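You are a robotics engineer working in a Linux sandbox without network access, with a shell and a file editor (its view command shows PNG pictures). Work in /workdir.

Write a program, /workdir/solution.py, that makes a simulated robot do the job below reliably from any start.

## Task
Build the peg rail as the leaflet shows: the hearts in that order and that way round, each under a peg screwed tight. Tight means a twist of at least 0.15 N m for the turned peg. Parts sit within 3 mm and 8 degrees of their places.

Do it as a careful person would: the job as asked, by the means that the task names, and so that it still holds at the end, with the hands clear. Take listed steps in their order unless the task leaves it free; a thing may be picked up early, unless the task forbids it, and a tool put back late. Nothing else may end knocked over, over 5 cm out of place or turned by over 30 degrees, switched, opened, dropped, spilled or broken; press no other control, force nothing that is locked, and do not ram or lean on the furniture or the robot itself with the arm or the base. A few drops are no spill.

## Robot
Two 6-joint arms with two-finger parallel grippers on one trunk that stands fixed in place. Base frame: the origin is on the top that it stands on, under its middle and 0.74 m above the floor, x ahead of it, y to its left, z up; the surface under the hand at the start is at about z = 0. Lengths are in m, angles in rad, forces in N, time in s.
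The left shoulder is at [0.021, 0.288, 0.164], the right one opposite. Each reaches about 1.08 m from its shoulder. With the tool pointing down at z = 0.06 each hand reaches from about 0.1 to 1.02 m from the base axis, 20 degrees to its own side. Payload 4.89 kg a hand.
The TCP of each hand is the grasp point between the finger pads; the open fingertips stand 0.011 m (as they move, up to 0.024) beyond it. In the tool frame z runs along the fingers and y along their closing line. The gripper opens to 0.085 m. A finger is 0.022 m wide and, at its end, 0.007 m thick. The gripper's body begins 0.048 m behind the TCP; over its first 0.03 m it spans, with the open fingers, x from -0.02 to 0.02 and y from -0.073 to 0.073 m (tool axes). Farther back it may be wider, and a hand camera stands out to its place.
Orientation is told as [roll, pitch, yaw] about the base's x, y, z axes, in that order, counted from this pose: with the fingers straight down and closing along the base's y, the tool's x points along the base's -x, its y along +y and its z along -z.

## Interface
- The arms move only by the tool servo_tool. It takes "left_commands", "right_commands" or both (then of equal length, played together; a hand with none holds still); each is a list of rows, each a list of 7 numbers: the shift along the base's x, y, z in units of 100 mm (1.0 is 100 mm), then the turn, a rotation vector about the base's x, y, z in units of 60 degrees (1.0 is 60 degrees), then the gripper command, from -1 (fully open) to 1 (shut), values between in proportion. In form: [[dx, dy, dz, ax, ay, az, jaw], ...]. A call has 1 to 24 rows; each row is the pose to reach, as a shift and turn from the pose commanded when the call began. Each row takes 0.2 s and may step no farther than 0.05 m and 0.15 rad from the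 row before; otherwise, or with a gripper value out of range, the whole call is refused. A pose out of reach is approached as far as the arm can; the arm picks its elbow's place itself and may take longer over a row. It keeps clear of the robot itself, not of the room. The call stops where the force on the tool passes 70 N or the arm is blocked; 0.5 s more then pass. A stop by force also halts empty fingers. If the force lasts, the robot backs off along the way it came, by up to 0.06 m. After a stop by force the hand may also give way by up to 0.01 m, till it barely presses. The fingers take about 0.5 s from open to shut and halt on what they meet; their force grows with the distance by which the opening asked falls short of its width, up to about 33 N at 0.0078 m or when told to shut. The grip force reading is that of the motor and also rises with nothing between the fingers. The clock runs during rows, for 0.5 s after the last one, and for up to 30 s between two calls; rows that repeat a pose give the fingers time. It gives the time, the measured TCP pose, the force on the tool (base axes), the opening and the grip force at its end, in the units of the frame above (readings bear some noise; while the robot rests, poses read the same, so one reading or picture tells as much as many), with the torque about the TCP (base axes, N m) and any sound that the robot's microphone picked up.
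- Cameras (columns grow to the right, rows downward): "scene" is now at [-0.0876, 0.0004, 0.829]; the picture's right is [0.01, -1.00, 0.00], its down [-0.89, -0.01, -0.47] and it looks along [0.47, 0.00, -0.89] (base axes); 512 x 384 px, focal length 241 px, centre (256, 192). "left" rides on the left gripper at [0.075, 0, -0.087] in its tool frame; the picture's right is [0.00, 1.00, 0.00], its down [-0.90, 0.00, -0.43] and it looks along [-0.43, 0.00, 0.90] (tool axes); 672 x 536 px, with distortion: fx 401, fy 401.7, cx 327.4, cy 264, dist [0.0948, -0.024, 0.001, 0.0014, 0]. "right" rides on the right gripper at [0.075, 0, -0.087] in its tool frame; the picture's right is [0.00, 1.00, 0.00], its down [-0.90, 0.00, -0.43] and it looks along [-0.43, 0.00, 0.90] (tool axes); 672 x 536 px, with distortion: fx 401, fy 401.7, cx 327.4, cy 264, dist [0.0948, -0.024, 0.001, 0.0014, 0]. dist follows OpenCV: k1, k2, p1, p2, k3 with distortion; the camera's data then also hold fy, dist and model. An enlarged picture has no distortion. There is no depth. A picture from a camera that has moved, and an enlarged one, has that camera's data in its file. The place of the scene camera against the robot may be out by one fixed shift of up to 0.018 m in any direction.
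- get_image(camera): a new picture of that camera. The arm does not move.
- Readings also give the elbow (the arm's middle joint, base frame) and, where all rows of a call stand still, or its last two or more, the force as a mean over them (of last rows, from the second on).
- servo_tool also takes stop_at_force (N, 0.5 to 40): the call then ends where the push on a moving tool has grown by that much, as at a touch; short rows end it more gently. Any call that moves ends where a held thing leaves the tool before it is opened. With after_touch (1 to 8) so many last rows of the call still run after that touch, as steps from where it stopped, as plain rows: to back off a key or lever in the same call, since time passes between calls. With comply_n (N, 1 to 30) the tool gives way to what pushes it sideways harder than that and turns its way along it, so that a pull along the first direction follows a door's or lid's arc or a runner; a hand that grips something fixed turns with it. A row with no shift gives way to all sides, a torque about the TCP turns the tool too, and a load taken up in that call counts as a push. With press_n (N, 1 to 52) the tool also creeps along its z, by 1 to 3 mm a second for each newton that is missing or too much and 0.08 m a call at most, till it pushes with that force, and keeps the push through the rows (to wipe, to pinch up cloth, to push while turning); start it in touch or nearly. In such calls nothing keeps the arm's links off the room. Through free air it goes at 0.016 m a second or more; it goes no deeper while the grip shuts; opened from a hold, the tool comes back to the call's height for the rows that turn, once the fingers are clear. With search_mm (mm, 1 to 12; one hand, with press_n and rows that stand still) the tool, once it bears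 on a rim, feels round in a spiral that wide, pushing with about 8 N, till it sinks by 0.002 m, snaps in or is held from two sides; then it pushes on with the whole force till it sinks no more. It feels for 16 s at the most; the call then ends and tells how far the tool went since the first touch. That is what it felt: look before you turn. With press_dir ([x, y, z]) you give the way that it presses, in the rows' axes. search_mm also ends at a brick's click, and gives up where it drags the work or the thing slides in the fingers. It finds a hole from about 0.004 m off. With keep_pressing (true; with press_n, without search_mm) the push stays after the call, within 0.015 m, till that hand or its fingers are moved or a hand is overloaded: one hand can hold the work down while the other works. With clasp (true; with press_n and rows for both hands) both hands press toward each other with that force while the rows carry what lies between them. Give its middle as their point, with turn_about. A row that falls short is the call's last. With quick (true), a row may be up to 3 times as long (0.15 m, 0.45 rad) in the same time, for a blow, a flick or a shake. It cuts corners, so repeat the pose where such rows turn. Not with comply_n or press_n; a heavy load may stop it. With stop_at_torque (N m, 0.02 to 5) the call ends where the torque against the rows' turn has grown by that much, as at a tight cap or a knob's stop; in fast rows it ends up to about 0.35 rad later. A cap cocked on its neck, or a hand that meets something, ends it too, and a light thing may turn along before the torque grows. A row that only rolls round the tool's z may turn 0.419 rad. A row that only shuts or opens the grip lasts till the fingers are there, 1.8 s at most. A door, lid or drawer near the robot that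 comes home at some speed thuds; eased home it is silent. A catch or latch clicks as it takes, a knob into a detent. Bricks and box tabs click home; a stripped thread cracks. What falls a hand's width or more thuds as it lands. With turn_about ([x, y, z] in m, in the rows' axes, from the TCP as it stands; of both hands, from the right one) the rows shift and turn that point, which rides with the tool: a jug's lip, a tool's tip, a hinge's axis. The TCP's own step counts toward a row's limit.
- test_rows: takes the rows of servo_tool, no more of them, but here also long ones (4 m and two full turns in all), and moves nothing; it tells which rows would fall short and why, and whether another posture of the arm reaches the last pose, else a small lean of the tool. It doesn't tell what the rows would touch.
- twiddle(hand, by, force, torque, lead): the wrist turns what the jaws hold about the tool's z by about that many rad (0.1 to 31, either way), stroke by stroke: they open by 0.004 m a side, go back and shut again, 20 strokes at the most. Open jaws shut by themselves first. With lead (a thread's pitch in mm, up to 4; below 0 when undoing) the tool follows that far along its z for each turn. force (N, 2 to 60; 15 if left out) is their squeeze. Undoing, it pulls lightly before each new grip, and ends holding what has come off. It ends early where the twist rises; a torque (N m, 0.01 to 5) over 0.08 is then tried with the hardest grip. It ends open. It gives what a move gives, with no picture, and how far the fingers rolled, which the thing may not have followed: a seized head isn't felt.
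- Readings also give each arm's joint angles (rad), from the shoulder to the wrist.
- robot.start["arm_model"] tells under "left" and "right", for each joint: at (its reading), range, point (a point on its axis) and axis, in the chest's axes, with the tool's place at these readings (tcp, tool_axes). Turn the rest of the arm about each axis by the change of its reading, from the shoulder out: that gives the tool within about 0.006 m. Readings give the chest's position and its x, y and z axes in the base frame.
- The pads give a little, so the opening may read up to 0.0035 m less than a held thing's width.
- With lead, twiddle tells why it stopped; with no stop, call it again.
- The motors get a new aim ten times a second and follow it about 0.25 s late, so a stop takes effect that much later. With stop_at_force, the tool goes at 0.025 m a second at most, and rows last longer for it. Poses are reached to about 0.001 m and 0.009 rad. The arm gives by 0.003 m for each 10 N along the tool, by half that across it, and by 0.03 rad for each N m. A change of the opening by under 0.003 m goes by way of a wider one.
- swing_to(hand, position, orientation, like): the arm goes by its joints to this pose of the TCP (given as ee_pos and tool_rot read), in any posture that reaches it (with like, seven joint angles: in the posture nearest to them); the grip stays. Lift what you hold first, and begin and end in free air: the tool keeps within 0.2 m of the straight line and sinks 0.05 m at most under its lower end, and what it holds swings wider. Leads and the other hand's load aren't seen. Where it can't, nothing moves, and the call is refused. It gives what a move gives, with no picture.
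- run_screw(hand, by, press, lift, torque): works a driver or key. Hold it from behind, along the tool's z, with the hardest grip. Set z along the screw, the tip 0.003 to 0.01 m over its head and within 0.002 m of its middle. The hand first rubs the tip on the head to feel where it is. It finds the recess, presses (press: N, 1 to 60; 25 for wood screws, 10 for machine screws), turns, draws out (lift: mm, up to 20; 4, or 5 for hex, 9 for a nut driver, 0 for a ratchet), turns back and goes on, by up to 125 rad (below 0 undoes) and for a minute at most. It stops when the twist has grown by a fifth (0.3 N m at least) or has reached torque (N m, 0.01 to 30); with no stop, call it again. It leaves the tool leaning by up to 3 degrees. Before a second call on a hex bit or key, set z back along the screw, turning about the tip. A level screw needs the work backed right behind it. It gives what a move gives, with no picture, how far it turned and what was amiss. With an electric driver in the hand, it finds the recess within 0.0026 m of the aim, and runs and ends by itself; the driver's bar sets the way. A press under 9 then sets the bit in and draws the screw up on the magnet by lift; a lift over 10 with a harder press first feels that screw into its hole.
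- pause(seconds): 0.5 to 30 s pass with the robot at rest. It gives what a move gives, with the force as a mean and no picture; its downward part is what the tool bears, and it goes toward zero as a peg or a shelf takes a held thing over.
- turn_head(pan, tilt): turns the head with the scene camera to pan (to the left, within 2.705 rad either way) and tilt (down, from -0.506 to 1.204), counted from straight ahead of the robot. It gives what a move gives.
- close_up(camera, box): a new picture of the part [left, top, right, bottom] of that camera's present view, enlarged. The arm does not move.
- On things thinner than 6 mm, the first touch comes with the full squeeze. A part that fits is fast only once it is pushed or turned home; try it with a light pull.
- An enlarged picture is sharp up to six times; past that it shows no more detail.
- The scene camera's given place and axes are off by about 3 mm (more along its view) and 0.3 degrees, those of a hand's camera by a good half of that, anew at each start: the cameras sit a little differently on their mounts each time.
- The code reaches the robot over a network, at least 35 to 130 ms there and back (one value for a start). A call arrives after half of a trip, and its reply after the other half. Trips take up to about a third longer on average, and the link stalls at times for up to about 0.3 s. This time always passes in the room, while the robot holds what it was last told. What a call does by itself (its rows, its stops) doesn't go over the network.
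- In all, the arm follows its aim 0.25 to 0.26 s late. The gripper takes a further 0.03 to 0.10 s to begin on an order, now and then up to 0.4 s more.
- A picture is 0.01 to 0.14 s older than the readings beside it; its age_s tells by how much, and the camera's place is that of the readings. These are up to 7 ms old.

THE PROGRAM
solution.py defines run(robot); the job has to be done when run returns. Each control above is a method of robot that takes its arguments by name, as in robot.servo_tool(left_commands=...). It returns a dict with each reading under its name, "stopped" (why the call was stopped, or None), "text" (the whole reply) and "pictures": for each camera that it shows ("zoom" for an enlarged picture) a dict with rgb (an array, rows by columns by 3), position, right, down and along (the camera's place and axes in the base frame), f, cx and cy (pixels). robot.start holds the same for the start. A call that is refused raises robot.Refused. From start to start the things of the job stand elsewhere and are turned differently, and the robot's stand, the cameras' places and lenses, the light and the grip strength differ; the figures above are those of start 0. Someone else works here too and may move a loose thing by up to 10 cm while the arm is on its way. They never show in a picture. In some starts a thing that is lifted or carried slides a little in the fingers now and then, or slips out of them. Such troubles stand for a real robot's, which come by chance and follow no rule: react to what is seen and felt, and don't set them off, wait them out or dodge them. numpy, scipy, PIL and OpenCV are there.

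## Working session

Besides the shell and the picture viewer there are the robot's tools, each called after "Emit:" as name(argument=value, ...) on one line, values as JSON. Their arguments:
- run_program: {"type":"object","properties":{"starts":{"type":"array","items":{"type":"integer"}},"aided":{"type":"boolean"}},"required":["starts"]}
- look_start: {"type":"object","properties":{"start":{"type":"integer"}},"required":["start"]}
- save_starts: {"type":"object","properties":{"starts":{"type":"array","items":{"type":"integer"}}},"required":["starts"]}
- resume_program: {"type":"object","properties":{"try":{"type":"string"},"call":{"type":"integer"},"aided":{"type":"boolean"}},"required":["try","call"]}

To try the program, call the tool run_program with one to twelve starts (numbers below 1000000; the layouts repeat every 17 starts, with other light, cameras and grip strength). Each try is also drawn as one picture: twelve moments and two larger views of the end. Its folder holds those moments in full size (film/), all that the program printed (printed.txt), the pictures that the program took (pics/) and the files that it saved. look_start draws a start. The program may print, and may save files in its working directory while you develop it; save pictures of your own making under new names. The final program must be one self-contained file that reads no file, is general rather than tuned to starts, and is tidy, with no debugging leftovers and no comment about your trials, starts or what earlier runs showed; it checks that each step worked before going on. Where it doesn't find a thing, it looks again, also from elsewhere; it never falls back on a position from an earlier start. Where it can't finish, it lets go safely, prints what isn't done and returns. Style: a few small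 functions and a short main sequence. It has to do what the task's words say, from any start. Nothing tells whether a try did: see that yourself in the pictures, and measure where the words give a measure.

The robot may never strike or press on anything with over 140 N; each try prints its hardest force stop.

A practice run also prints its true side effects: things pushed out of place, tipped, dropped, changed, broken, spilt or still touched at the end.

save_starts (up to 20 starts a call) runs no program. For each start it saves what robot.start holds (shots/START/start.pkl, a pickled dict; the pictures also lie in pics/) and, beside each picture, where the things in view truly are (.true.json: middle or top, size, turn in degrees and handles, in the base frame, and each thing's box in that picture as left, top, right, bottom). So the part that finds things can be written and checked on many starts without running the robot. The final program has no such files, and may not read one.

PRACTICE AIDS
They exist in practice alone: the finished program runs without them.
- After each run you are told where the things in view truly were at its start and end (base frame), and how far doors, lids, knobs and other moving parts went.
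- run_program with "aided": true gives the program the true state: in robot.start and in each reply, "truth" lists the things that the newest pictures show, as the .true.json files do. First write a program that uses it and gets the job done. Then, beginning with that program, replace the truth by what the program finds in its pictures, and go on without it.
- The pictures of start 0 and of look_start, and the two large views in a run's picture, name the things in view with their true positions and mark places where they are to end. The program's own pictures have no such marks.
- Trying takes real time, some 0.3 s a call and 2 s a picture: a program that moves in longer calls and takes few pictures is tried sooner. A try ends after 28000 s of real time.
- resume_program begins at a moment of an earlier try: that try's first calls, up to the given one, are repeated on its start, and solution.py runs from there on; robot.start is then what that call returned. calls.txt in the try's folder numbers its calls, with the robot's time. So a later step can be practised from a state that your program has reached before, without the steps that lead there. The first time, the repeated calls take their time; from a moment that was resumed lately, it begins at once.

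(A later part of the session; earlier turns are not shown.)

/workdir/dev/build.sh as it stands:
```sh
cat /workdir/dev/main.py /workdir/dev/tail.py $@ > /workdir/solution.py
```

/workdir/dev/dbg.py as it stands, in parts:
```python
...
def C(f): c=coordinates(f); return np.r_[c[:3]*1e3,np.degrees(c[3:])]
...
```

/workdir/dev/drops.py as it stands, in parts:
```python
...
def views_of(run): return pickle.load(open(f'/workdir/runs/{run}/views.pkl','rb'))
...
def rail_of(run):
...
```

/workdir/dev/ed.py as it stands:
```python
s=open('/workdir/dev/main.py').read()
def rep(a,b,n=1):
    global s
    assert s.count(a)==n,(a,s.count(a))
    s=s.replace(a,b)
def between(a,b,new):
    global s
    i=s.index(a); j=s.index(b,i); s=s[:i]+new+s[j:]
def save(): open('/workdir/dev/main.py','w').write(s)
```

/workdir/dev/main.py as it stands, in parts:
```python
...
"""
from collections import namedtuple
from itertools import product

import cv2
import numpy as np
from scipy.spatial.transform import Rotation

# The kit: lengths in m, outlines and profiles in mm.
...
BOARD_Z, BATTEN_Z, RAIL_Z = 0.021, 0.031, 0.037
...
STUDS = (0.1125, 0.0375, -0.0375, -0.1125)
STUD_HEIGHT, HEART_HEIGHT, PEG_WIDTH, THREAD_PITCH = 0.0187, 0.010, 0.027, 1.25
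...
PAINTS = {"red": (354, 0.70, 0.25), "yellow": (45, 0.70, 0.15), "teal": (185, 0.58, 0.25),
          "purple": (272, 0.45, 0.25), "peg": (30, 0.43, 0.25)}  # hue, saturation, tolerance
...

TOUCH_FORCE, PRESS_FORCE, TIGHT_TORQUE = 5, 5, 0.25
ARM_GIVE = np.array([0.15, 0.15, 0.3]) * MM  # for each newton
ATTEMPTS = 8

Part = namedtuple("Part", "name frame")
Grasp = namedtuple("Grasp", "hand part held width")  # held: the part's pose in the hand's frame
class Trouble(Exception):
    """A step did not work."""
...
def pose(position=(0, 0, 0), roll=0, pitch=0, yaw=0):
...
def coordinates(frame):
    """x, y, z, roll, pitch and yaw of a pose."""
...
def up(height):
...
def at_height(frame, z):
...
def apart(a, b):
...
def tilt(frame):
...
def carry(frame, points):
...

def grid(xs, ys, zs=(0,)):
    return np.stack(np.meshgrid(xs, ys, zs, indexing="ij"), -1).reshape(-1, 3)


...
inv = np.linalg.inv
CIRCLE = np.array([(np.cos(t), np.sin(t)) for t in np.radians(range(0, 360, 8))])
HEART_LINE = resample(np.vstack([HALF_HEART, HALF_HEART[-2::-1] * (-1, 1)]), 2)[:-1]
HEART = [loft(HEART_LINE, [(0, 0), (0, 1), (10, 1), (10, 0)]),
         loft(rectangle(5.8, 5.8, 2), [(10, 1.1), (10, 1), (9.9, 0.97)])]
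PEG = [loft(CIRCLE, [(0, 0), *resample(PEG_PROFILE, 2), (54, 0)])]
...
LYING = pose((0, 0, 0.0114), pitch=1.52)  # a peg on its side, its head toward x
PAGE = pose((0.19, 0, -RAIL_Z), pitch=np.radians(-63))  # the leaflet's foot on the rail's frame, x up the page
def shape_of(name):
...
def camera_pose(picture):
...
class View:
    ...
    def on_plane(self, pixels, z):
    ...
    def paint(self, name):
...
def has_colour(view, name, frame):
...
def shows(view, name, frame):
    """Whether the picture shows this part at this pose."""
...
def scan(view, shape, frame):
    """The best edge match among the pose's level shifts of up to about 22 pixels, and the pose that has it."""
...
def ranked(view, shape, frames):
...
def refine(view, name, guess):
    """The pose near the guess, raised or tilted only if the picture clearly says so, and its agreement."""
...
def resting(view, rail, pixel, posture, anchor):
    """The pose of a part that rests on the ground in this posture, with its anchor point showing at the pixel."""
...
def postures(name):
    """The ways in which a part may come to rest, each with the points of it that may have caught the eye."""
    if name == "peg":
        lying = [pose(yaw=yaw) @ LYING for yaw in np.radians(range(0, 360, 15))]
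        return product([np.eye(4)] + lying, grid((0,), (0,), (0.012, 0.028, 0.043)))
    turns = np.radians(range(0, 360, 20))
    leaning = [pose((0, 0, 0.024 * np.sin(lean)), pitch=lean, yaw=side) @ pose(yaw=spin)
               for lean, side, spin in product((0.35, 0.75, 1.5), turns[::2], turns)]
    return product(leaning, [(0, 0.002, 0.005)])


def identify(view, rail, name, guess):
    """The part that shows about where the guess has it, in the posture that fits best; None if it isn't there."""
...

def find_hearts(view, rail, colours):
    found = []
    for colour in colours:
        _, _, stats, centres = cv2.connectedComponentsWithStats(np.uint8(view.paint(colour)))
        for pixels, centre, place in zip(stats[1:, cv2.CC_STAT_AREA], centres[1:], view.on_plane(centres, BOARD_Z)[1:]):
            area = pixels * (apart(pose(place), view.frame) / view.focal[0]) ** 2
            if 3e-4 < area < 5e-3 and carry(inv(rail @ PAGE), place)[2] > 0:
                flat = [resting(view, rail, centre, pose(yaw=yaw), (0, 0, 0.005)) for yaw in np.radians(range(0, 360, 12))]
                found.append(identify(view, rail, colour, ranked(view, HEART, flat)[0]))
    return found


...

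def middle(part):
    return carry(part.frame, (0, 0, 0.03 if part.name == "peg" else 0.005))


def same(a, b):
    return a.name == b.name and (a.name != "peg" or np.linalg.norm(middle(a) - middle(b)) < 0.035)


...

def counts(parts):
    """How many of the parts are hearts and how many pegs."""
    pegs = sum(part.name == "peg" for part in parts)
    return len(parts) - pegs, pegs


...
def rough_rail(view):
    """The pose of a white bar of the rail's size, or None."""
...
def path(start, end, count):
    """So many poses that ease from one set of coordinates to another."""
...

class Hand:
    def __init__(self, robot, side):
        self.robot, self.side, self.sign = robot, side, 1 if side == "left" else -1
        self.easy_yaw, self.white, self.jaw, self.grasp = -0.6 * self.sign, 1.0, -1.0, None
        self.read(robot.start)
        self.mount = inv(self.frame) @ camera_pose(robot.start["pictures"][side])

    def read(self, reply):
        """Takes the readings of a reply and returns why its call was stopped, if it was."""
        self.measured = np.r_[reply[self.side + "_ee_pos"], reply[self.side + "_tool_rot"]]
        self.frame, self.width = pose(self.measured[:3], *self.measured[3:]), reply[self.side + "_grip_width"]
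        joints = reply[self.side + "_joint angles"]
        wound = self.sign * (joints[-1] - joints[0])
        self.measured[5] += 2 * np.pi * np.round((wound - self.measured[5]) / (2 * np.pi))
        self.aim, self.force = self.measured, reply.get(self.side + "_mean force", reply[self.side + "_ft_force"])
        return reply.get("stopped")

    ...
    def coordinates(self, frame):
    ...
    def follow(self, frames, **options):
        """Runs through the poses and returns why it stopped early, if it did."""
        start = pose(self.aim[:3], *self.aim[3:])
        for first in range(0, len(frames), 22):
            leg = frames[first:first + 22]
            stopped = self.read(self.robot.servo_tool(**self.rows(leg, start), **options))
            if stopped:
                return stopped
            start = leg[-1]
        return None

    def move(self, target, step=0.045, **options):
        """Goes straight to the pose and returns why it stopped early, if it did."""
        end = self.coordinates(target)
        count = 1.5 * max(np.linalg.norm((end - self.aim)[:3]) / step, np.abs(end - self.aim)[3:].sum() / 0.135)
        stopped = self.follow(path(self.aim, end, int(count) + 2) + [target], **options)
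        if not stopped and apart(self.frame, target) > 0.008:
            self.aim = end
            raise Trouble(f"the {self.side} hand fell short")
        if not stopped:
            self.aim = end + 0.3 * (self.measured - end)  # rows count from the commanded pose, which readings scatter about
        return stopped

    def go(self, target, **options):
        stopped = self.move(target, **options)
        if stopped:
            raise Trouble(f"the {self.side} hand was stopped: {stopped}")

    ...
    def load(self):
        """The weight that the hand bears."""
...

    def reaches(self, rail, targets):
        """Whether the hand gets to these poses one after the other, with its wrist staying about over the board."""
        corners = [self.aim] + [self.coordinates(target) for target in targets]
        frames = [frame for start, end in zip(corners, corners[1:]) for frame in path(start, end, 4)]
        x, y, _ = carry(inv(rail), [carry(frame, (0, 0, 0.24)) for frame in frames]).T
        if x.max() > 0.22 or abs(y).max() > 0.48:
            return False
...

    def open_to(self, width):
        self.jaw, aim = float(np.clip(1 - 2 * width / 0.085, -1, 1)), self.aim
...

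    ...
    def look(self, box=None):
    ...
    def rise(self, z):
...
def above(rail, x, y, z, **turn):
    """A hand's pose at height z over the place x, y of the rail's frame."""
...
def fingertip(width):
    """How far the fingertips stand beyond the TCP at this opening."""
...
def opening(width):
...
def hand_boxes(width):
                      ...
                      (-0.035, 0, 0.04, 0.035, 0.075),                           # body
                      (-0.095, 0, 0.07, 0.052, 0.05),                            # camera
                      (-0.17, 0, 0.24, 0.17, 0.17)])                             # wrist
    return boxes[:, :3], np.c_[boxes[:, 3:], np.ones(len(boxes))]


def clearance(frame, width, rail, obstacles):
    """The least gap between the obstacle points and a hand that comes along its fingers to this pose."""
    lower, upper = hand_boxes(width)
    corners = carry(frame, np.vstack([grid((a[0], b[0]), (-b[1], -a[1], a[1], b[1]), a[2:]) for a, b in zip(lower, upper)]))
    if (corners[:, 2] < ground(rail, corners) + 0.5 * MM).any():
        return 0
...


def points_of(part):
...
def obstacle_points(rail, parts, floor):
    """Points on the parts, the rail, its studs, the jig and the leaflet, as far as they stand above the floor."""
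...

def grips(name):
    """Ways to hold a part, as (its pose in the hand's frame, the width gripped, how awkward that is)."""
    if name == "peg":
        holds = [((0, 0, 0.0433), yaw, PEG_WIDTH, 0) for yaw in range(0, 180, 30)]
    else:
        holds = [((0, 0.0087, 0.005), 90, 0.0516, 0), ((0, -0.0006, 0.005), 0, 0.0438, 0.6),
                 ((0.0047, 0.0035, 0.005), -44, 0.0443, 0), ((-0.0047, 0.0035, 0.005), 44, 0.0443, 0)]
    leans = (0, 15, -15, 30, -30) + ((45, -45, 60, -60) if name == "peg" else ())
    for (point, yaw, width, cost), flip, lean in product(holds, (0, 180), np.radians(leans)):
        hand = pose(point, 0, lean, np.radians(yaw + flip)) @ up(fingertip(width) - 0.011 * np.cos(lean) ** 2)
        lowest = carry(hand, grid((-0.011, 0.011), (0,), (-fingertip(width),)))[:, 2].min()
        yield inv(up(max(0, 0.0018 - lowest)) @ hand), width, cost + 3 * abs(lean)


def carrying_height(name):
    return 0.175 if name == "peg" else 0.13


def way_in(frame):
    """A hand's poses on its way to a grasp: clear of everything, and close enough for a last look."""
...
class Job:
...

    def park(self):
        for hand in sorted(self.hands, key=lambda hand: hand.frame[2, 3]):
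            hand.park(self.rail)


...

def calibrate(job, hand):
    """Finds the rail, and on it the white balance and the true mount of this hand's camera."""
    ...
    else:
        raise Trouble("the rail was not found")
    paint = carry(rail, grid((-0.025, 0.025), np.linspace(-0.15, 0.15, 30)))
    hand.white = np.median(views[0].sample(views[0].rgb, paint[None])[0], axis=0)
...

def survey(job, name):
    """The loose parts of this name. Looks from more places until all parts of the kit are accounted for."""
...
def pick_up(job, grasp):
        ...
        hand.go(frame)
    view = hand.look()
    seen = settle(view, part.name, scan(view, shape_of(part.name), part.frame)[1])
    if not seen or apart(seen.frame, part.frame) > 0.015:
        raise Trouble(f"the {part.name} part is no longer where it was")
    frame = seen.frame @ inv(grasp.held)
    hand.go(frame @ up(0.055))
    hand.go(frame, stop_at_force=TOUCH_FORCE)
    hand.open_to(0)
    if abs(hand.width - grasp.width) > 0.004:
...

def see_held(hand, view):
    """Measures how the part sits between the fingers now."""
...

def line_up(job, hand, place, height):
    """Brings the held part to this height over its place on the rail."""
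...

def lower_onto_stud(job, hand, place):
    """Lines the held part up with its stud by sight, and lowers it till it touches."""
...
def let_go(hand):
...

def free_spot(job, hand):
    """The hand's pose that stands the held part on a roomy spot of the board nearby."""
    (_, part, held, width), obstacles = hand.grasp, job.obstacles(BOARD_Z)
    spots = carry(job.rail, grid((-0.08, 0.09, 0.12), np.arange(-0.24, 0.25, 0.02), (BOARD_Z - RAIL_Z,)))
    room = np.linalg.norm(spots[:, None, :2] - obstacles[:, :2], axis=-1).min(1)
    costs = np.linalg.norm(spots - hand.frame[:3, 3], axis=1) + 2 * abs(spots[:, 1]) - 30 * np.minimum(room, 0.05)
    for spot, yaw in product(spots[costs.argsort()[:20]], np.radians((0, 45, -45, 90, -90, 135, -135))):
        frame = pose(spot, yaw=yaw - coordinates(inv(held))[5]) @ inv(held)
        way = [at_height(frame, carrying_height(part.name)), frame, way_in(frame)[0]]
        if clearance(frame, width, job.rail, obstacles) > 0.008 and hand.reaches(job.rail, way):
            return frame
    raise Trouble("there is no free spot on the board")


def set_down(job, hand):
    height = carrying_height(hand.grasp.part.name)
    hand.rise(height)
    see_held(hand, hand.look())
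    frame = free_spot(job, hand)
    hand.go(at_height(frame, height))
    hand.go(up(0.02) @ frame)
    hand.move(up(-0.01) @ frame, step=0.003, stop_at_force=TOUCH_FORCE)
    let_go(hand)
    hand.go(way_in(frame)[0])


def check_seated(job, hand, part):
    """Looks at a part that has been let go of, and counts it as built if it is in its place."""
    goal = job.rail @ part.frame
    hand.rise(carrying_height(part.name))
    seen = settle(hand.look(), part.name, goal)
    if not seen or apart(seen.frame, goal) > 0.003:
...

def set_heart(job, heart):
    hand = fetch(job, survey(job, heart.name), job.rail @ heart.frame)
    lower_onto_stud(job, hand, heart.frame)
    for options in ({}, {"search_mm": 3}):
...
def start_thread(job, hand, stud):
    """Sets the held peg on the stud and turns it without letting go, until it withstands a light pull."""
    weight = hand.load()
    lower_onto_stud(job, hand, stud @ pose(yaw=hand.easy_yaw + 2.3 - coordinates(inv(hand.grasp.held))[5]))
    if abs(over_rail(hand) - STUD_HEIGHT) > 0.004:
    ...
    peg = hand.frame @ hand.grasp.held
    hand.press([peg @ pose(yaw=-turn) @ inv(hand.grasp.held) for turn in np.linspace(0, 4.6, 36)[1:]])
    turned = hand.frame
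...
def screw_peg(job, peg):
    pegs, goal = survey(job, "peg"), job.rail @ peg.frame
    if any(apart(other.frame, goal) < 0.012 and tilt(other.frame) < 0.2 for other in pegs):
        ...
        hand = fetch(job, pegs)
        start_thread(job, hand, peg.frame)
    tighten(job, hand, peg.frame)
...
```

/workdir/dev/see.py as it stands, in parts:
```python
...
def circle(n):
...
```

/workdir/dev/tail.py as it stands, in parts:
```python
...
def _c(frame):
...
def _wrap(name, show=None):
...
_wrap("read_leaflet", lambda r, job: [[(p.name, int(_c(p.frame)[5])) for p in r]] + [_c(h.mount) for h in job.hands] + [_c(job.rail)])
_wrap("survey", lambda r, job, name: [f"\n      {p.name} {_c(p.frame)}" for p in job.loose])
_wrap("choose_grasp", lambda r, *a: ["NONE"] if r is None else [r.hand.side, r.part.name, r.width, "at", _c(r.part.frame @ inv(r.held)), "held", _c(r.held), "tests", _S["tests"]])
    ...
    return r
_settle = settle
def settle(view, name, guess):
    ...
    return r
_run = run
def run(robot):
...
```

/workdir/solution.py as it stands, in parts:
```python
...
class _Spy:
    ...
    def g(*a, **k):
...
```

```bash
cd /workdir/dev; cp main.py main_mid.py; python3 - <<'E'
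exec(open('ed.py').read())
rep("from collections import namedtuple\n","from collections import namedtuple\nfrom contextlib import suppress\n")

# ---- seeing
between("def find_hearts(view, rail, colours):","def middle(part):",'''def heart_guesses(view, rail, colour):
    """A flat heart for each patch of this colour and about its size in front of the leaflet."""
    _, _, stats, centres = cv2.connectedComponentsWithStats(np.uint8(view.paint(colour)))
    for pixels, centre, place in zip(stats[1:, cv2.CC_STAT_AREA], centres[1:], view.on_plane(centres, BOARD_Z)[1:]):
        area = pixels * (apart(pose(place), view.frame) / view.focal[0]) ** 2
        if 2e-4 < area < 5e-3 and carry(inv(rail @ PAGE), place)[2] > 0:
            flat = [resting(view, rail, centre, pose(yaw=yaw), (0, 0, 0.005)) for yaw in circle(12)]
            yield ranked(view, HEART, flat)[0]


def peg_guesses(view, rail):
    """An upright peg on each stud, and wherever the picture has edges and a colour like one."""
    rows, columns = view.rgb.shape[:2]
    pixels = grid(range(20, columns, 40), range(20, rows, 36))[:, :2]
    pixels = pixels[carry(inv(rail @ PAGE), view.on_plane(pixels, BOARD_Z))[:, 2] > -0.03]
    guesses = ranked(view, PEG, [resting(view, rail, pixel, np.eye(4), (0, 0, 0.03)) for pixel in pixels])
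    guesses = [rail @ pose((0, y, 0.014)) for y in STUDS] + guesses[:30]
    return [guess for guess in guesses if has_colour(view, "peg", guess)]


def find_parts(view, rail, known, thorough):
    """The known parts and the further ones in the view. A thorough search follows up faint signs too."""
    for name in [name for name in PAINTS if lacks(known, name)]:
        for guess in peg_guesses(view, rail) if name == "peg" else heart_guesses(view, rail, name):
            if is_new(known, Part(name, guess)) and (thorough or shows(view, name, refine(view, name, guess)[0])):
                part = identify(view, rail, name, guess)
                known = known + [part] if part and is_new(known, part) else known
    return known


''')
between("def same(a, b):","def counts(parts):",'''def lacks(parts, name):
    """Whether the kit has more parts of this name than these."""
    return sum(part.name == name for part in parts) < (len(STUDS) if name == "peg" else 1)


def is_new(parts, part):
    gaps = [np.linalg.norm(middle(part) - middle(other)) for other in parts if other.name == part.name]
    return lacks(parts, part.name) and min(gaps, default=1) > 0.026


''')
rep('''def grid(xs, ys, zs=(0,)):''','''def circle(step):
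    """Angles all the way round, so many degrees apart."""
    return np.radians(range(0, 360, step))


def grid(xs, ys, zs=(0,)):''')
rep("for t in np.radians(range(0, 360, 8))])","for t in circle(8)])")
rep("for yaw in np.radians(range(0, 360, 15))]","for yaw in circle(15)]")
rep("    turns = np.radians(range(0, 360, 20))\n","")
rep("product((0.35, 0.75, 1.5), turns[::2], turns)]","product((0.35, 0.75, 1.5), circle(40), circle(20))]")

# ---- arm
rep('''class Hand:
''','''class Arm:
    """Tells where the elbow and the wrist go, from the robot's own model of an arm."""

    def __init__(self, start, side, hand):
        model = start["arm_model"][side]
        self.points, self.axes = np.add(model["point"], start["chest position"]), np.array(model["axis"])
        self.angles, self.hand = np.array(model["at"]), hand

    def posture(self, angles):
        """The joints' places, their axes and the hand's pose."""
        motion, places, axes = np.eye(4), [], []
        for point, axis, turn in zip(self.points, self.axes, angles - self.angles):
            places.append(carry(motion, point))
            axes.append(motion[:3, :3] @ axis)
            rotation = cv2.Rodrigues(axis * turn)[0]
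            motion = motion @ np.vstack([np.c_[rotation, point - rotation @ point], (0, 0, 0, 1)])
        return np.array(places), np.array(axes), motion @ self.hand

    def sweep(self, angles, frames):
        """The places of the elbow and the wrist joints as the hand runs through these poses."""
        swept = []
        for frame in frames:
            for _ in range(5):
                places, axes, hand = self.posture(angles)
                miss = np.r_[(frame - hand)[:3, 3], cv2.Rodrigues((frame @ inv(hand))[:3, :3])[0][:, 0]]
                angles = angles + np.linalg.pinv(np.c_[np.cross(axes, hand[:3, 3] - places), axes].T, 1e-3) @ miss
            swept += [*places[3:6], carry(frame, (0, 0, WRIST_HEIGHT))]
        return np.array(swept)


class Hand:
''')
rep("ATTEMPTS = 8\n","WRIST_HEIGHT, JOINT_RADIUS = 0.24, 0.075\nATTEMPTS = 8\n")
rep('''        self.mount = inv(self.frame) @ camera_pose(robot.start["pictures"][side])
''','''        self.arm = Arm(robot.start, side, self.frame)
        self.mount = inv(self.frame) @ camera_pose(robot.start["pictures"][side])
''')
rep('''        joints = reply[self.side + "_joint angles"]
        wound = self.sign * (joints[-1] - joints[0])
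''','''        self.angles = np.array(reply[self.side + "_joint angles"])
        wound = self.sign * (self.angles[-1] - self.angles[0])
''')
between("        if not stopped and apart(self.frame, target) > 0.008:","    def go(self",'''        if stopped:
            return stopped
        if apart(self.frame, target) > 0.008 or np.abs(self.frame - target).max() > 0.1:
            raise Trouble(f"the {self.side} hand fell short")
        self.aim = end + 0.3 * (self.measured - end)  # rows count from the commanded pose, which readings scatter about
        return None

''')
between("    def reaches(self, rail, targets):","    def open_to(",'''    def reaches(self, targets, rail, obstacles):
        """Whether the hand gets to these poses one after the other, with the arm clear of things and walls."""
        corners = [self.aim] + [self.coordinates(target) for target in targets]
        frames = [frame for start, end in zip(corners, corners[1:]) for frame in path(start, end, 4)]
        joints = self.arm.sweep(self.angles, frames)
        x, y, z = carry(inv(rail), joints).T
        if x.max() > 0.24 or abs(y).max() > 0.6 or min(z.min(), cdist(joints, obstacles).min()) < JOINT_RADIUS:
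            return False
        return "fall short" not in self.robot.test_rows(**self.rows(frames, self.frame))["text"]

''')
rep("from scipy.spatial.transform import Rotation\n","from scipy.spatial.distance import cdist\nfrom scipy.spatial.transform import Rotation\n")
rep('''                      (-0.095, 0, 0.07, 0.052, 0.05),                            # camera
                      (-0.17, 0, 0.24, 0.17, 0.17)])                             # wrist
''','''                      (-0.095, 0, 0.07, 0.052, 0.05)])                           # camera
''')

# ---- grips
between("def grips(name):","def carrying_height(name):",'''def grips(name):
    """Ways to hold a part, as (its pose in the hand's frame, the width gripped, how awkward that is)."""
    if name == "peg":
        holds = [((0, 0, 0.0433), 0, yaw, PEG_WIDTH, 0, (0, 30, 45, 60, 90)) for yaw in range(0, 180, 30)]
        holds += [((0, 0, 0.027), 90, 0, 0.054, 1, (90,))]
    else:
        holds = [((0, 0.0087, 0.005), 0, 90, 0.0516, 0), ((0, -0.0006, 0.005), 0, 0, 0.0438, 0.6),
                 ((0.0047, 0.0035, 0.005), 0, -44, 0.0443, 0), ((-0.0047, 0.0035, 0.005), 0, 44, 0.0443, 0)]
        holds = [(*hold, (0, 15, 30)) for hold in holds]
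    for point, roll, yaw, width, cost, leans in holds:
        for flip, lean in product((0, 180), np.unique(np.radians(np.outer(leans, (-1, 1))))):
            hand = pose(point, np.radians(roll), 0, np.radians(yaw + flip)) @ pose(pitch=lean)
            hand = hand @ up(fingertip(width) - max(0.006, 0.011 * np.cos(lean) ** 2))
            lowest = carry(hand, grid((-0.011, 0.011), (0,), (-fingertip(width),)))[:, 2].min()
            for shallow in (0, 0.003):
                yield inv(up(max(0, 0.0018 - lowest)) @ hand @ up(shallow)), width, cost + 3 * abs(lean) + 700 * shallow


''')

# ---- job
rep('''    def park(self):
        for hand in sorted''','''    def reaches(self, hand, targets):
        return hand.reaches(targets, self.rail, self.obstacles(0))

    def park(self):
        for hand in sorted''')
between("def calibrate(job, hand):","    paint = carry(rail",'''def look_from(job, hand, spot):
    """The hand's view from this pose, or None if it can't get there."""
    if not job.reaches(hand, [spot]):
        return None
    hand.go(spot)
    return hand.look()


def calibrate(job, hand):
    """Finds the rail, and on it the white balance and the true mount of this hand's camera."""
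    for x, y in product((0, 0.08, -0.06), (0, 0.12, -0.12)):
        views = [look_from(job, hand, above(job.rail, x, y, 0.32))]
        rail = views[0] and rough_rail(views[0])
        if rail is not None:
            break
    else:
        raise Trouble("the rail was not found")
''')
between("def survey(job, name):","def see_held(hand, view):",'''def survey(job):
    """Finds the loose parts. Looks from more places until all parts of the kit are accounted for."""
    known = list(job.built)
    for x, y, pitch in ((0.015, 0.18, 0), (0.06, 0.08, 0), (-0.03, 0.1, 0.45), (0.015, 0.36, 0)):
        views = []
        for hand in job.hands:
            views.append(look_from(job, hand, above(job.rail, x, hand.sign * y, 0.35, pitch=pitch)))
            hand.park(job.rail)
        for thorough, view in product((False, True), filter(None, views)):
            known = find_parts(view, job.rail, known, thorough)
        if not any(lacks(known, name) for name in PAINTS):
            break
    job.loose = known[len(job.built):]


def placing(grasp, goal):
    """The pose that a part is brought to. A peg comes turned back as far as the wrist can drive it on."""
    if grasp.part.name != "peg":
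        return goal
    return goal @ pose(yaw=grasp.hand.easy_yaw + PRE_TURN / 2 - coordinates(inv(grasp.held))[5])


def rated_grasps(job, part, goal):
    """The grasps on the part that are clear of other things, each with how awkward it is and the hand's poses
    at the part and, if there is one, at the goal."""
    obstacles = job.obstacles(points_of(part)[:, 2].min(), but=part), obstacle_points(job.rail, job.built, RAIL_Z)
    for (held, width, cost), hand in product(grips(part.name), job.hands):
        grasp, frames = Grasp(hand, part, held, width), [part.frame @ inv(held)]
        if goal is not None:
            frames.append(placing(grasp, goal) @ inv(held))
        winding = np.abs([hand.winding(frame) for frame in frames])
        if tilt(frames[0]) < 1.1 and winding.max() < 2.75 and (goal is None or not askew(grasp)):
            gap = min(clearance(frame, width, job.rail, points) for frame, points in zip(frames, obstacles))
            cost += 300 * max(0, 0.007 - gap) + 0.05 * winding.sum() + 3 * abs(frames[0][1, 3] - hand.sign * 0.1)
            if gap > 0.0015:
                yield cost + 0.3 * job.attempt * job.chance.random(), grasp, frames


def choose_grasp(job, parts, goal=None):
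    """The least awkward grasp on one of the parts that is in reach, or None."""
    options = [option for part in parts for option in rated_grasps(job, part, goal)]
    for _, grasp, (frame, *placed) in sorted(options, key=lambda option: option[0]):
        carried = [at_height(stop, carrying_height(grasp.part.name)) for stop in (frame, *placed)]
        if job.reaches(grasp.hand, [way_in(frame)[0], frame @ up(-0.008), *carried, *placed]):
            return grasp
    return None


def next_grasp(job, name, goal):
    """A grasp that takes a part of this name to the goal, with True; else one on what has to be moved first."""
    parts = [part for part in job.loose if part.name == name]
    if not parts:
        raise Trouble(f"the {name} part was not found")
    grasp = choose_grasp(job, parts, goal)
    if grasp:
        return grasp, True
    gaps = cdist([middle(part) for part in job.loose], [middle(part) for part in parts]).min(1)
    for index in gaps.argsort()[:sum(gaps < 0.1)]:
        grasp = choose_grasp(job, [job.loose[index]])
        if grasp:
            return grasp, False
    raise Trouble(f"no grasp on the {name} part is clear and in reach")


def look_closely(job, grasp):
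    """Brings the open hand near the part and returns the part as it shows from there."""
    hand, part = grasp.hand, grasp.part
    hand.open_to(opening(grasp.width))
    for frame in way_in(part.frame @ inv(grasp.held)):
        hand.go(frame)
    view = hand.look()
    seen = identify(view, job.rail, part.name, scan(view, shape_of(part.name), part.frame)[1])
    if not seen or np.linalg.norm(middle(seen) - middle(part)) > 0.025:
        raise Trouble(f"the {part.name} part is no longer where it was")
    job.loose = [seen if other is part else other for other in job.loose]
    return seen


def pick_up(job, grasp):
    hand, part = grasp.hand, grasp.part
    frame = part.frame @ inv(grasp.held)
    hand.go(frame @ up(0.055))
    hand.go(frame, stop_at_force=TOUCH_FORCE)
    hand.open_to(0)
    if abs(hand.width - grasp.width) > 0.004:
        hand.open_to(opening(grasp.width))
        raise Trouble(f"the fingers did not close on the {part.name} part")
    hand.grasp = grasp._replace(held=inv(hand.frame) @ part.frame)
    job.loose = [other for other in job.loose if other is not part]
    hand.rise(carrying_height(part.name))


def fetch(job, name, goal):
    """Picks up a part for this goal and returns the hand. Plans anew if a close look shows the part otherwise."""
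    for _ in range(3):
        grasp, direct = next_grasp(job, name, goal)
        seen = look_closely(job, grasp)
        if apart(seen.frame, grasp.part.frame) < 0.004 and np.abs(seen.frame - grasp.part.frame).max() < 0.12:
            pick_up(job, grasp._replace(part=seen))
            if not direct:
                raise Trouble(f"the {seen.name} part has to be moved first")
            return grasp.hand
        job.park()
    raise Trouble(f"the pictures disagree on how the {seen.name} part lies")


''')
rep("TOUCH_FORCE, PRESS_FORCE, TIGHT_TORQUE = 5, 5, 0.25","TOUCH_FORCE, PRESS_FORCE, TIGHT_TORQUE, PRE_TURN = 5, 5, 0.25, 4.6")
between("def line_up(job, hand, place, height):","def lower_onto_stud",'''def askew(grasp):
    """Whether the part leans too much in the hand to be set on its stud."""
    return tilt(grasp.held) > (0.15 if grasp.part.name == "peg" else 0.7)


def line_up(job, hand, place, height):
    """Brings the held part to this height over its place on the rail."""
    if askew(hand.grasp):
        raise Trouble(f"the {hand.grasp.part.name} part sits askew between the fingers")
    hand.go(at_height(job.rail @ place, height) @ inv(hand.grasp.held))


''')
between("def free_spot(job, hand):","def check_seated",'''def free_spot(job, hand):
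    """The hand's pose that sets the held part on a roomy spot of the board nearby, upright if that can be done."""
    (_, part, held, width), obstacles = hand.grasp, job.obstacles(BOARD_Z)
    spots = carry(job.rail, grid((-0.08, 0.09, 0.12), np.arange(-0.24, 0.25, 0.02), (BOARD_Z - RAIL_Z,)))
    room = cdist(spots[:, :2], obstacles[:, :2]).min(1)
    costs = np.linalg.norm(spots - hand.frame[:3, 3], axis=1) + 2 * abs(spots[:, 1]) - 30 * np.minimum(room, 0.05)
    ways = [np.eye(4), LYING, LYING @ pose(yaw=np.pi)] if part.name == "peg" else [np.eye(4)]
    for way, spot, yaw in product(ways, spots[costs.argsort()[:20]], np.radians((-90, 90, -45, 45, 0, 180))):
        frame = pose(spot, yaw=yaw) @ way @ inv(held)
        if tilt(frame) < 1.1 and clearance(up(0.008) @ frame, width, job.rail, obstacles) > 0.008:
            if job.reaches(hand, [at_height(frame, carrying_height(part.name)), frame, way_in(frame)[0]]):
                return frame
    raise Trouble("there is no free spot on the board")


def set_down(job, hand):
    height = carrying_height(hand.grasp.part.name)
    hand.rise(height)
    with suppress(Trouble):
        see_held(hand, hand.look())
    frame = free_spot(job, hand)
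    hand.go(at_height(frame, height))
    hand.go(up(0.02) @ frame)
    hand.move(up(-0.01) @ frame, step=0.003, stop_at_force=TOUCH_FORCE)
    let_go(hand)
    hand.go(way_in(frame)[0])


''')
between("    seen = settle(hand.look(), part.name, goal)","def set_heart(job, heart):",'''    view = hand.look()
    frame, _ = refine(view, part.name, goal)
    if not shows(view, part.name, frame) or apart(frame, goal) > 0.003:
        raise Trouble(f"the {part.name} part does not sit in its place")
    job.built.append(Part(part.name, frame))


''')
rep('''    hand = fetch(job, survey(job, heart.name), job.rail @ heart.frame)
''','''    survey(job)
    hand = fetch(job, heart.name, job.rail @ heart.frame)
''')
rep("stud @ pose(yaw=hand.easy_yaw + 2.3 - coordinates(inv(hand.grasp.held))[5]))","placing(hand.grasp, stud))")
rep("np.linspace(0, 4.6, 36)","np.linspace(0, PRE_TURN, 36)")
between("    pegs, goal = survey(job, \"peg\")","        start_thread(job, hand, peg.frame)",'''    survey(job)
    goal = job.rail @ peg.frame
    if any(part.name == "peg" and apart(part.frame, goal) < 0.012 and tilt(part.frame) < 0.2 for part in job.loose):
        hand = max(job.hands, key=lambda hand: hand.sign * goal[1, 3])
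    else:
        hand = fetch(job, "peg", goal)
''')
save()

t=open('tail.py').read()
t=t.replace('_wrap("survey", lambda r, job, name:','_wrap("survey", lambda r, job:')
i=t.index('_settle = settle'); j=t.index('_run = run')
t=t[:i]+'''_wrap("look_closely", lambda r, job, grasp: [r.name, _c(r.frame), "change", _c(r.frame)[:3] - _c(grasp.part.frame)[:3], round(np.abs(r.frame - grasp.part.frame).max(), 3)])
_wrap("check_seated", lambda r, job, hand, part: [part.name, _c(job.built[-1].frame)])
_wrap("free_spot", lambda r, job, hand: [_c(r), "part", _c(r @ hand.grasp.held)])
'''+t[j:]
open('tail.py','w').write(t)
E
awk 'length>120{print FILENAME": "FNR": "length}' main.py; python3 -m pyflakes main.py 2>/dev/null; python3 -c "import main"; wc -l main.py; cat t_main.py | head -40
```

```text
main.py: 611: 124
1025 main.py
from ds import *
from main import *
import time
np.set_printoptions(precision=3,suppress=True,linewidth=200)
M=pickle.load(open('mounts.pkl','rb'))
for run in RUNS:
    log=loadlog(run); T=things(log); y0=[t for t in T if t['name']=='white rail'][0]['centre'][1]
    rail=pose((.31,y0,RAIL_Z)); W={}; out=[]; known=[]; t=time.time()
    for l in log:
        if l['tag']=='mid':
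            v=View(l['pic']); W[l['camera']]=np.median(v.sample(v.rgb,carry(rail,grid((-.025,.025),np.linspace(-.15,.15,30)))[None])[0],0); out.append(rough_rail(v) is not None)
    for l in log:
        v=View(l['pic'],M[run,l['camera']],W[l['camera']])
        if l['tag']=='leafzoom':
            h=read_top_view(v,rail@PAGE@pose((.07,-.15,0))); out.append(h and ''.join(c[0]+str(int(np.degrees(y)/90)) for c,y in h))
        if l['tag']=='survey': known=merged(known,find_hearts(v,rail)+find_pegs(v,rail))
    err=[min(np.linalg.norm(p.frame[:3,3]-(*t['centre'][:2],BOARD_Z)) for t in T if p.name in t['name'] and 'leaf' not in t['name']) for p in known]
    print(run,out,len(known),np.round(np.array(err)*1e3,1),round(max(tilt(p.frame) for p in known),2),round(time.time()-t,1))
```

```bash
cd /workdir/dev; python3 - <<'E'
exec(open('ed.py').read())
rep("min(gaps, default=1) > 0.026","min(gaps, default=1) > 0.035")
rep('''    corners = carry(frame, np.vstack([grid((a[0], b[0]), (-b[1], -a[1], a[1], b[1]), a[2:]) for a, b in zip(lower, upper)]))
''','''    corners = np.vstack([grid((a[0], b[0]), (-b[1], -a[1], a[1], b[1]), a[2:]) for a, b in zip(lower, upper)])
    corners = carry(frame, corners)
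''')
save()
E
cat > t_arm.py <<'E'
from dbg import *
import time
class R:
    def __init__(s,st): s.start=st
    def test_rows(s,**k): return {'text':''}
for n,y0 in ((0,-0.065),(7,0.135),(1,0.035)):
    st=pickle.load(open(f'/workdir/shots/{n}/start.pkl','rb'))
    job=Job(R(st)); job.rail=pose((0.31,y0,RAIL_Z))
    for h in job.hands:
        t=time.time()
        r=[job.reaches(h,[above(job.rail,0.2,h.sign*0.38,0.48),above(job.rail,x,h.sign*y,0.35,pitch=p)]) for x,y,p in ((0.015, 0.18, 0), (0.06, 0.08, 0), (-0.03, 0.1, 0.45), (0.015, 0.36, 0))]
        r2=[job.reaches(h,[above(job.rail,0.2,h.sign*0.38,0.48),above(job.rail,x,y,0.32)]) for x,y in product((0, 0.08, -0.06), (0, 0.12, -0.12))]
        r3=[job.reaches(h,[above(job.rail,0.2,h.sign*0.38,0.48),above(job.rail,0,y,0.175),above(job.rail,0,y,0.055)]) for y in STUDS]
        print(y0,h.side,np.int_(r),np.int_(r2),np.int_(r3),round((time.time()-t)/17,3))
        for x in (-0.1,-0.05,0,0.08,0.15):
            print('   ',x,''.join('x' if job.reaches(h,[above(job.rail,0.2,h.sign*0.38,0.48),above(job.rail,x,y,0.21),above(job.rail,x,y,0.04)]) else '.' for y in np.arange(0.36,-0.37,-0.04)))
h=job.hands[1]; print(h.arm.sweep(h.angles,[pose((0.274,-0.184,0.24))]))
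E
python3 t_arm.py
```

```text
-0.065 left [1 1 1 1] [1 1 1 1 1 1 1 1 1] [1 1 1 1] 0.011
    -0.1 xxxxxxxxxxxxxxxxxxx
    -0.05 xxxxxxxxxxxxxxxxxxx
    0 xxxxxxxxxxxxxxxxxx.
    0.08 xxxxxxxxxxxxxxxxxxx
    0.15 xxxxxxxxxxxxxxxxx..
-0.065 right [0 0 0 0] [0 0 0 0 0 0 0 0 0] [0 0 0 0] 0.01
    -0.1 ...................
    -0.05 ...................
    0 ...................
    0.08 ...................
    0.15 ...................
0.135 left [1 1 1 1] [1 1 1 1 1 1 1 1 1] [1 1 1 1] 0.011
    -0.1 xxxxxxxxxxxxxxxxxxx
    -0.05 xxxxxxxxxxxxxxxxxxx
    0 xxxxxxxxxxxxxxxxxxx
    0.08 xxxxxxxxxxxxxxxxxxx
    0.15 xxxxxxxxxxxxxxxxxxx
0.135 right [1 1 1 1] [1 1 1 1 1 1 1 1 1] [1 1 1 1] 0.01
    -0.1 xxxxxxxxxxxxx......
    -0.05 .xxxxxxxxxxxxx.....
    0 .xxxxxxxxxxxxxxx..x
    0.08 ...xxxxxxxxxxxxxxxx
    0.15 ...xxxxxxxxxxxxxxxx
0.035 left [0 0 0 0] [0 0 0 0 0 0 0 0 0] [0 0 0 0] 0.013
    -0.1 ...................
    -0.05 ...................
    0 ...................
    0.08 ...................
    0.15 ...................
0.035 right [1 1 1 1] [1 1 1 1 1 1 1 1 1] [1 1 1 1] 0.013
    -0.1 xxxxxxxxxxxxxxxxxxx
    -0.05 xxxxxxxxxxxxxxxxxxx
    0 xxxxxxxxxxxxxxxxxxx
    0.08 xxxxxxxxxxxxxxxxxxx
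    0.15 .xxxxxxxxxxxxxxxxxx
[[-0.13 -0.49  0.54]
 [ 0.23 -0.34  0.48]
 [ 0.18 -0.22  0.48]
 [ 0.27 -0.18  0.48]]
```

```bash
cd /workdir/dev; sh build.sh; python3 -c "
import ast,sys; ast.parse(open('/workdir/solution.py').read())
sys.path.insert(0,'/workdir')"; cat > t_surv.py <<'E'
from drops import *
import time
run=sys.argv[1]; V=views_of(run); rail=rail_of(run)
ns=[n for n in sorted(V) if V[n]['hand'][2,3]>0.34][:2]
known=[]; t=time.time()
for th,n in product((False,True),ns):
    known=find_parts(view(run,n),rail,known,th); print(th,n,counts(known),round(time.time()-t,1))
class R:
    def __init__(s,st): s.start=st
    def test_rows(s,**k): return {'text':''}
job=Job(R(pickle.load(open('/workdir/shots/7/start.pkl','rb')))); job.rail=rail; job.loose=known
for name in PAINTS:
    t=time.time(); g,d=next_grasp(job,name,rail@pose((0,STUDS[1],0.01*(name=='peg')),yaw=-np.pi/2)); print(name,g.hand.side,C(g.part.frame),C(g.part.frame@inv(g.held)),d,round(time.time()-t,1))
E
python3 t_surv.py 017_start24
```

```text
False 28 (3, 2) 1.2
False 32 (4, 4) 2.9
True 28 (4, 4) 3.0
True 32 (4, 4) 3.1
red left [ 252.43 -172.32   21.      0.      0.     72.  ] [ 250.56 -166.77   44.66    0.      0.     28.  ] True 0.4
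yellow left [403.16 196.09  21.     0.     0.    90.45] [394.46 196.02  43.45   0.     0.     0.45] True 0.3
teal right [401.83  37.45  21.     0.     0.   124.05] [401.56  31.59  44.66   0.     0.   -11.95] True 0.2
purple left [ 332.74  409.98   21.      0.      0.   -138.61] [331.52 404.25  44.66   0.     0.    -2.61] True 0.3
peg right [337.43 -70.94  21.     0.     0.    -0.12] [337.43 -70.94  76.77   0.     0.    -0.12] True 0.7
/workdir/dev/main.py:761: UserWarning: Gimbal lock detected. Setting third angle to zero since it is not possible to uniquely determine all angles.
  frames.append(placing(grasp, goal) @ inv(held))
/workdir/dev/main.py:762: UserWarning: Gimbal lock detected. Setting third angle to zero since it is not possible to uniquely determine all angles.
  winding = np.abs([hand.winding(frame) for frame in frames])
```

```bash
cd /workdir/dev; python3 - <<'E'
exec(open('ed.py').read())
between("        if goal is not None:\n            frames.append(placing","def choose_grasp",'''        if tilt(frames[0]) > 1.1 or goal is not None and askew(grasp):
            continue
        if goal is not None:
            frames.append(placing(grasp, goal) @ inv(held))
        winding = np.abs([hand.winding(frame) for frame in frames])
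        gap = min(clearance(frame, width, job.rail, points) for frame, points in zip(frames, obstacles))
        cost += 300 * max(0, 0.007 - gap) + 0.05 * winding.sum() + 3 * abs(frames[0][1, 3] - hand.sign * 0.1)
        if gap > 0.0015 and winding.max() < 2.75:
            yield cost + 0.3 * job.attempt * job.chance.random(), grasp, frames


''')
save()
E
python3 t_surv.py 017_start24 | tail -3; sh build.sh; cp main.py main_v4.py
```

```text
teal right [401.83  37.45  21.     0.     0.   124.05] [401.56  31.59  44.66   0.     0.   -11.95] True 0.2
purple left [ 332.74  409.98   21.      0.      0.   -138.61] [331.52 404.25  44.66   0.     0.    -2.61] True 0.3
peg right [337.43 -70.94  21.     0.     0.    -0.12] [337.43 -70.94  76.77   0.     0.    -0.12] True 0.4
```

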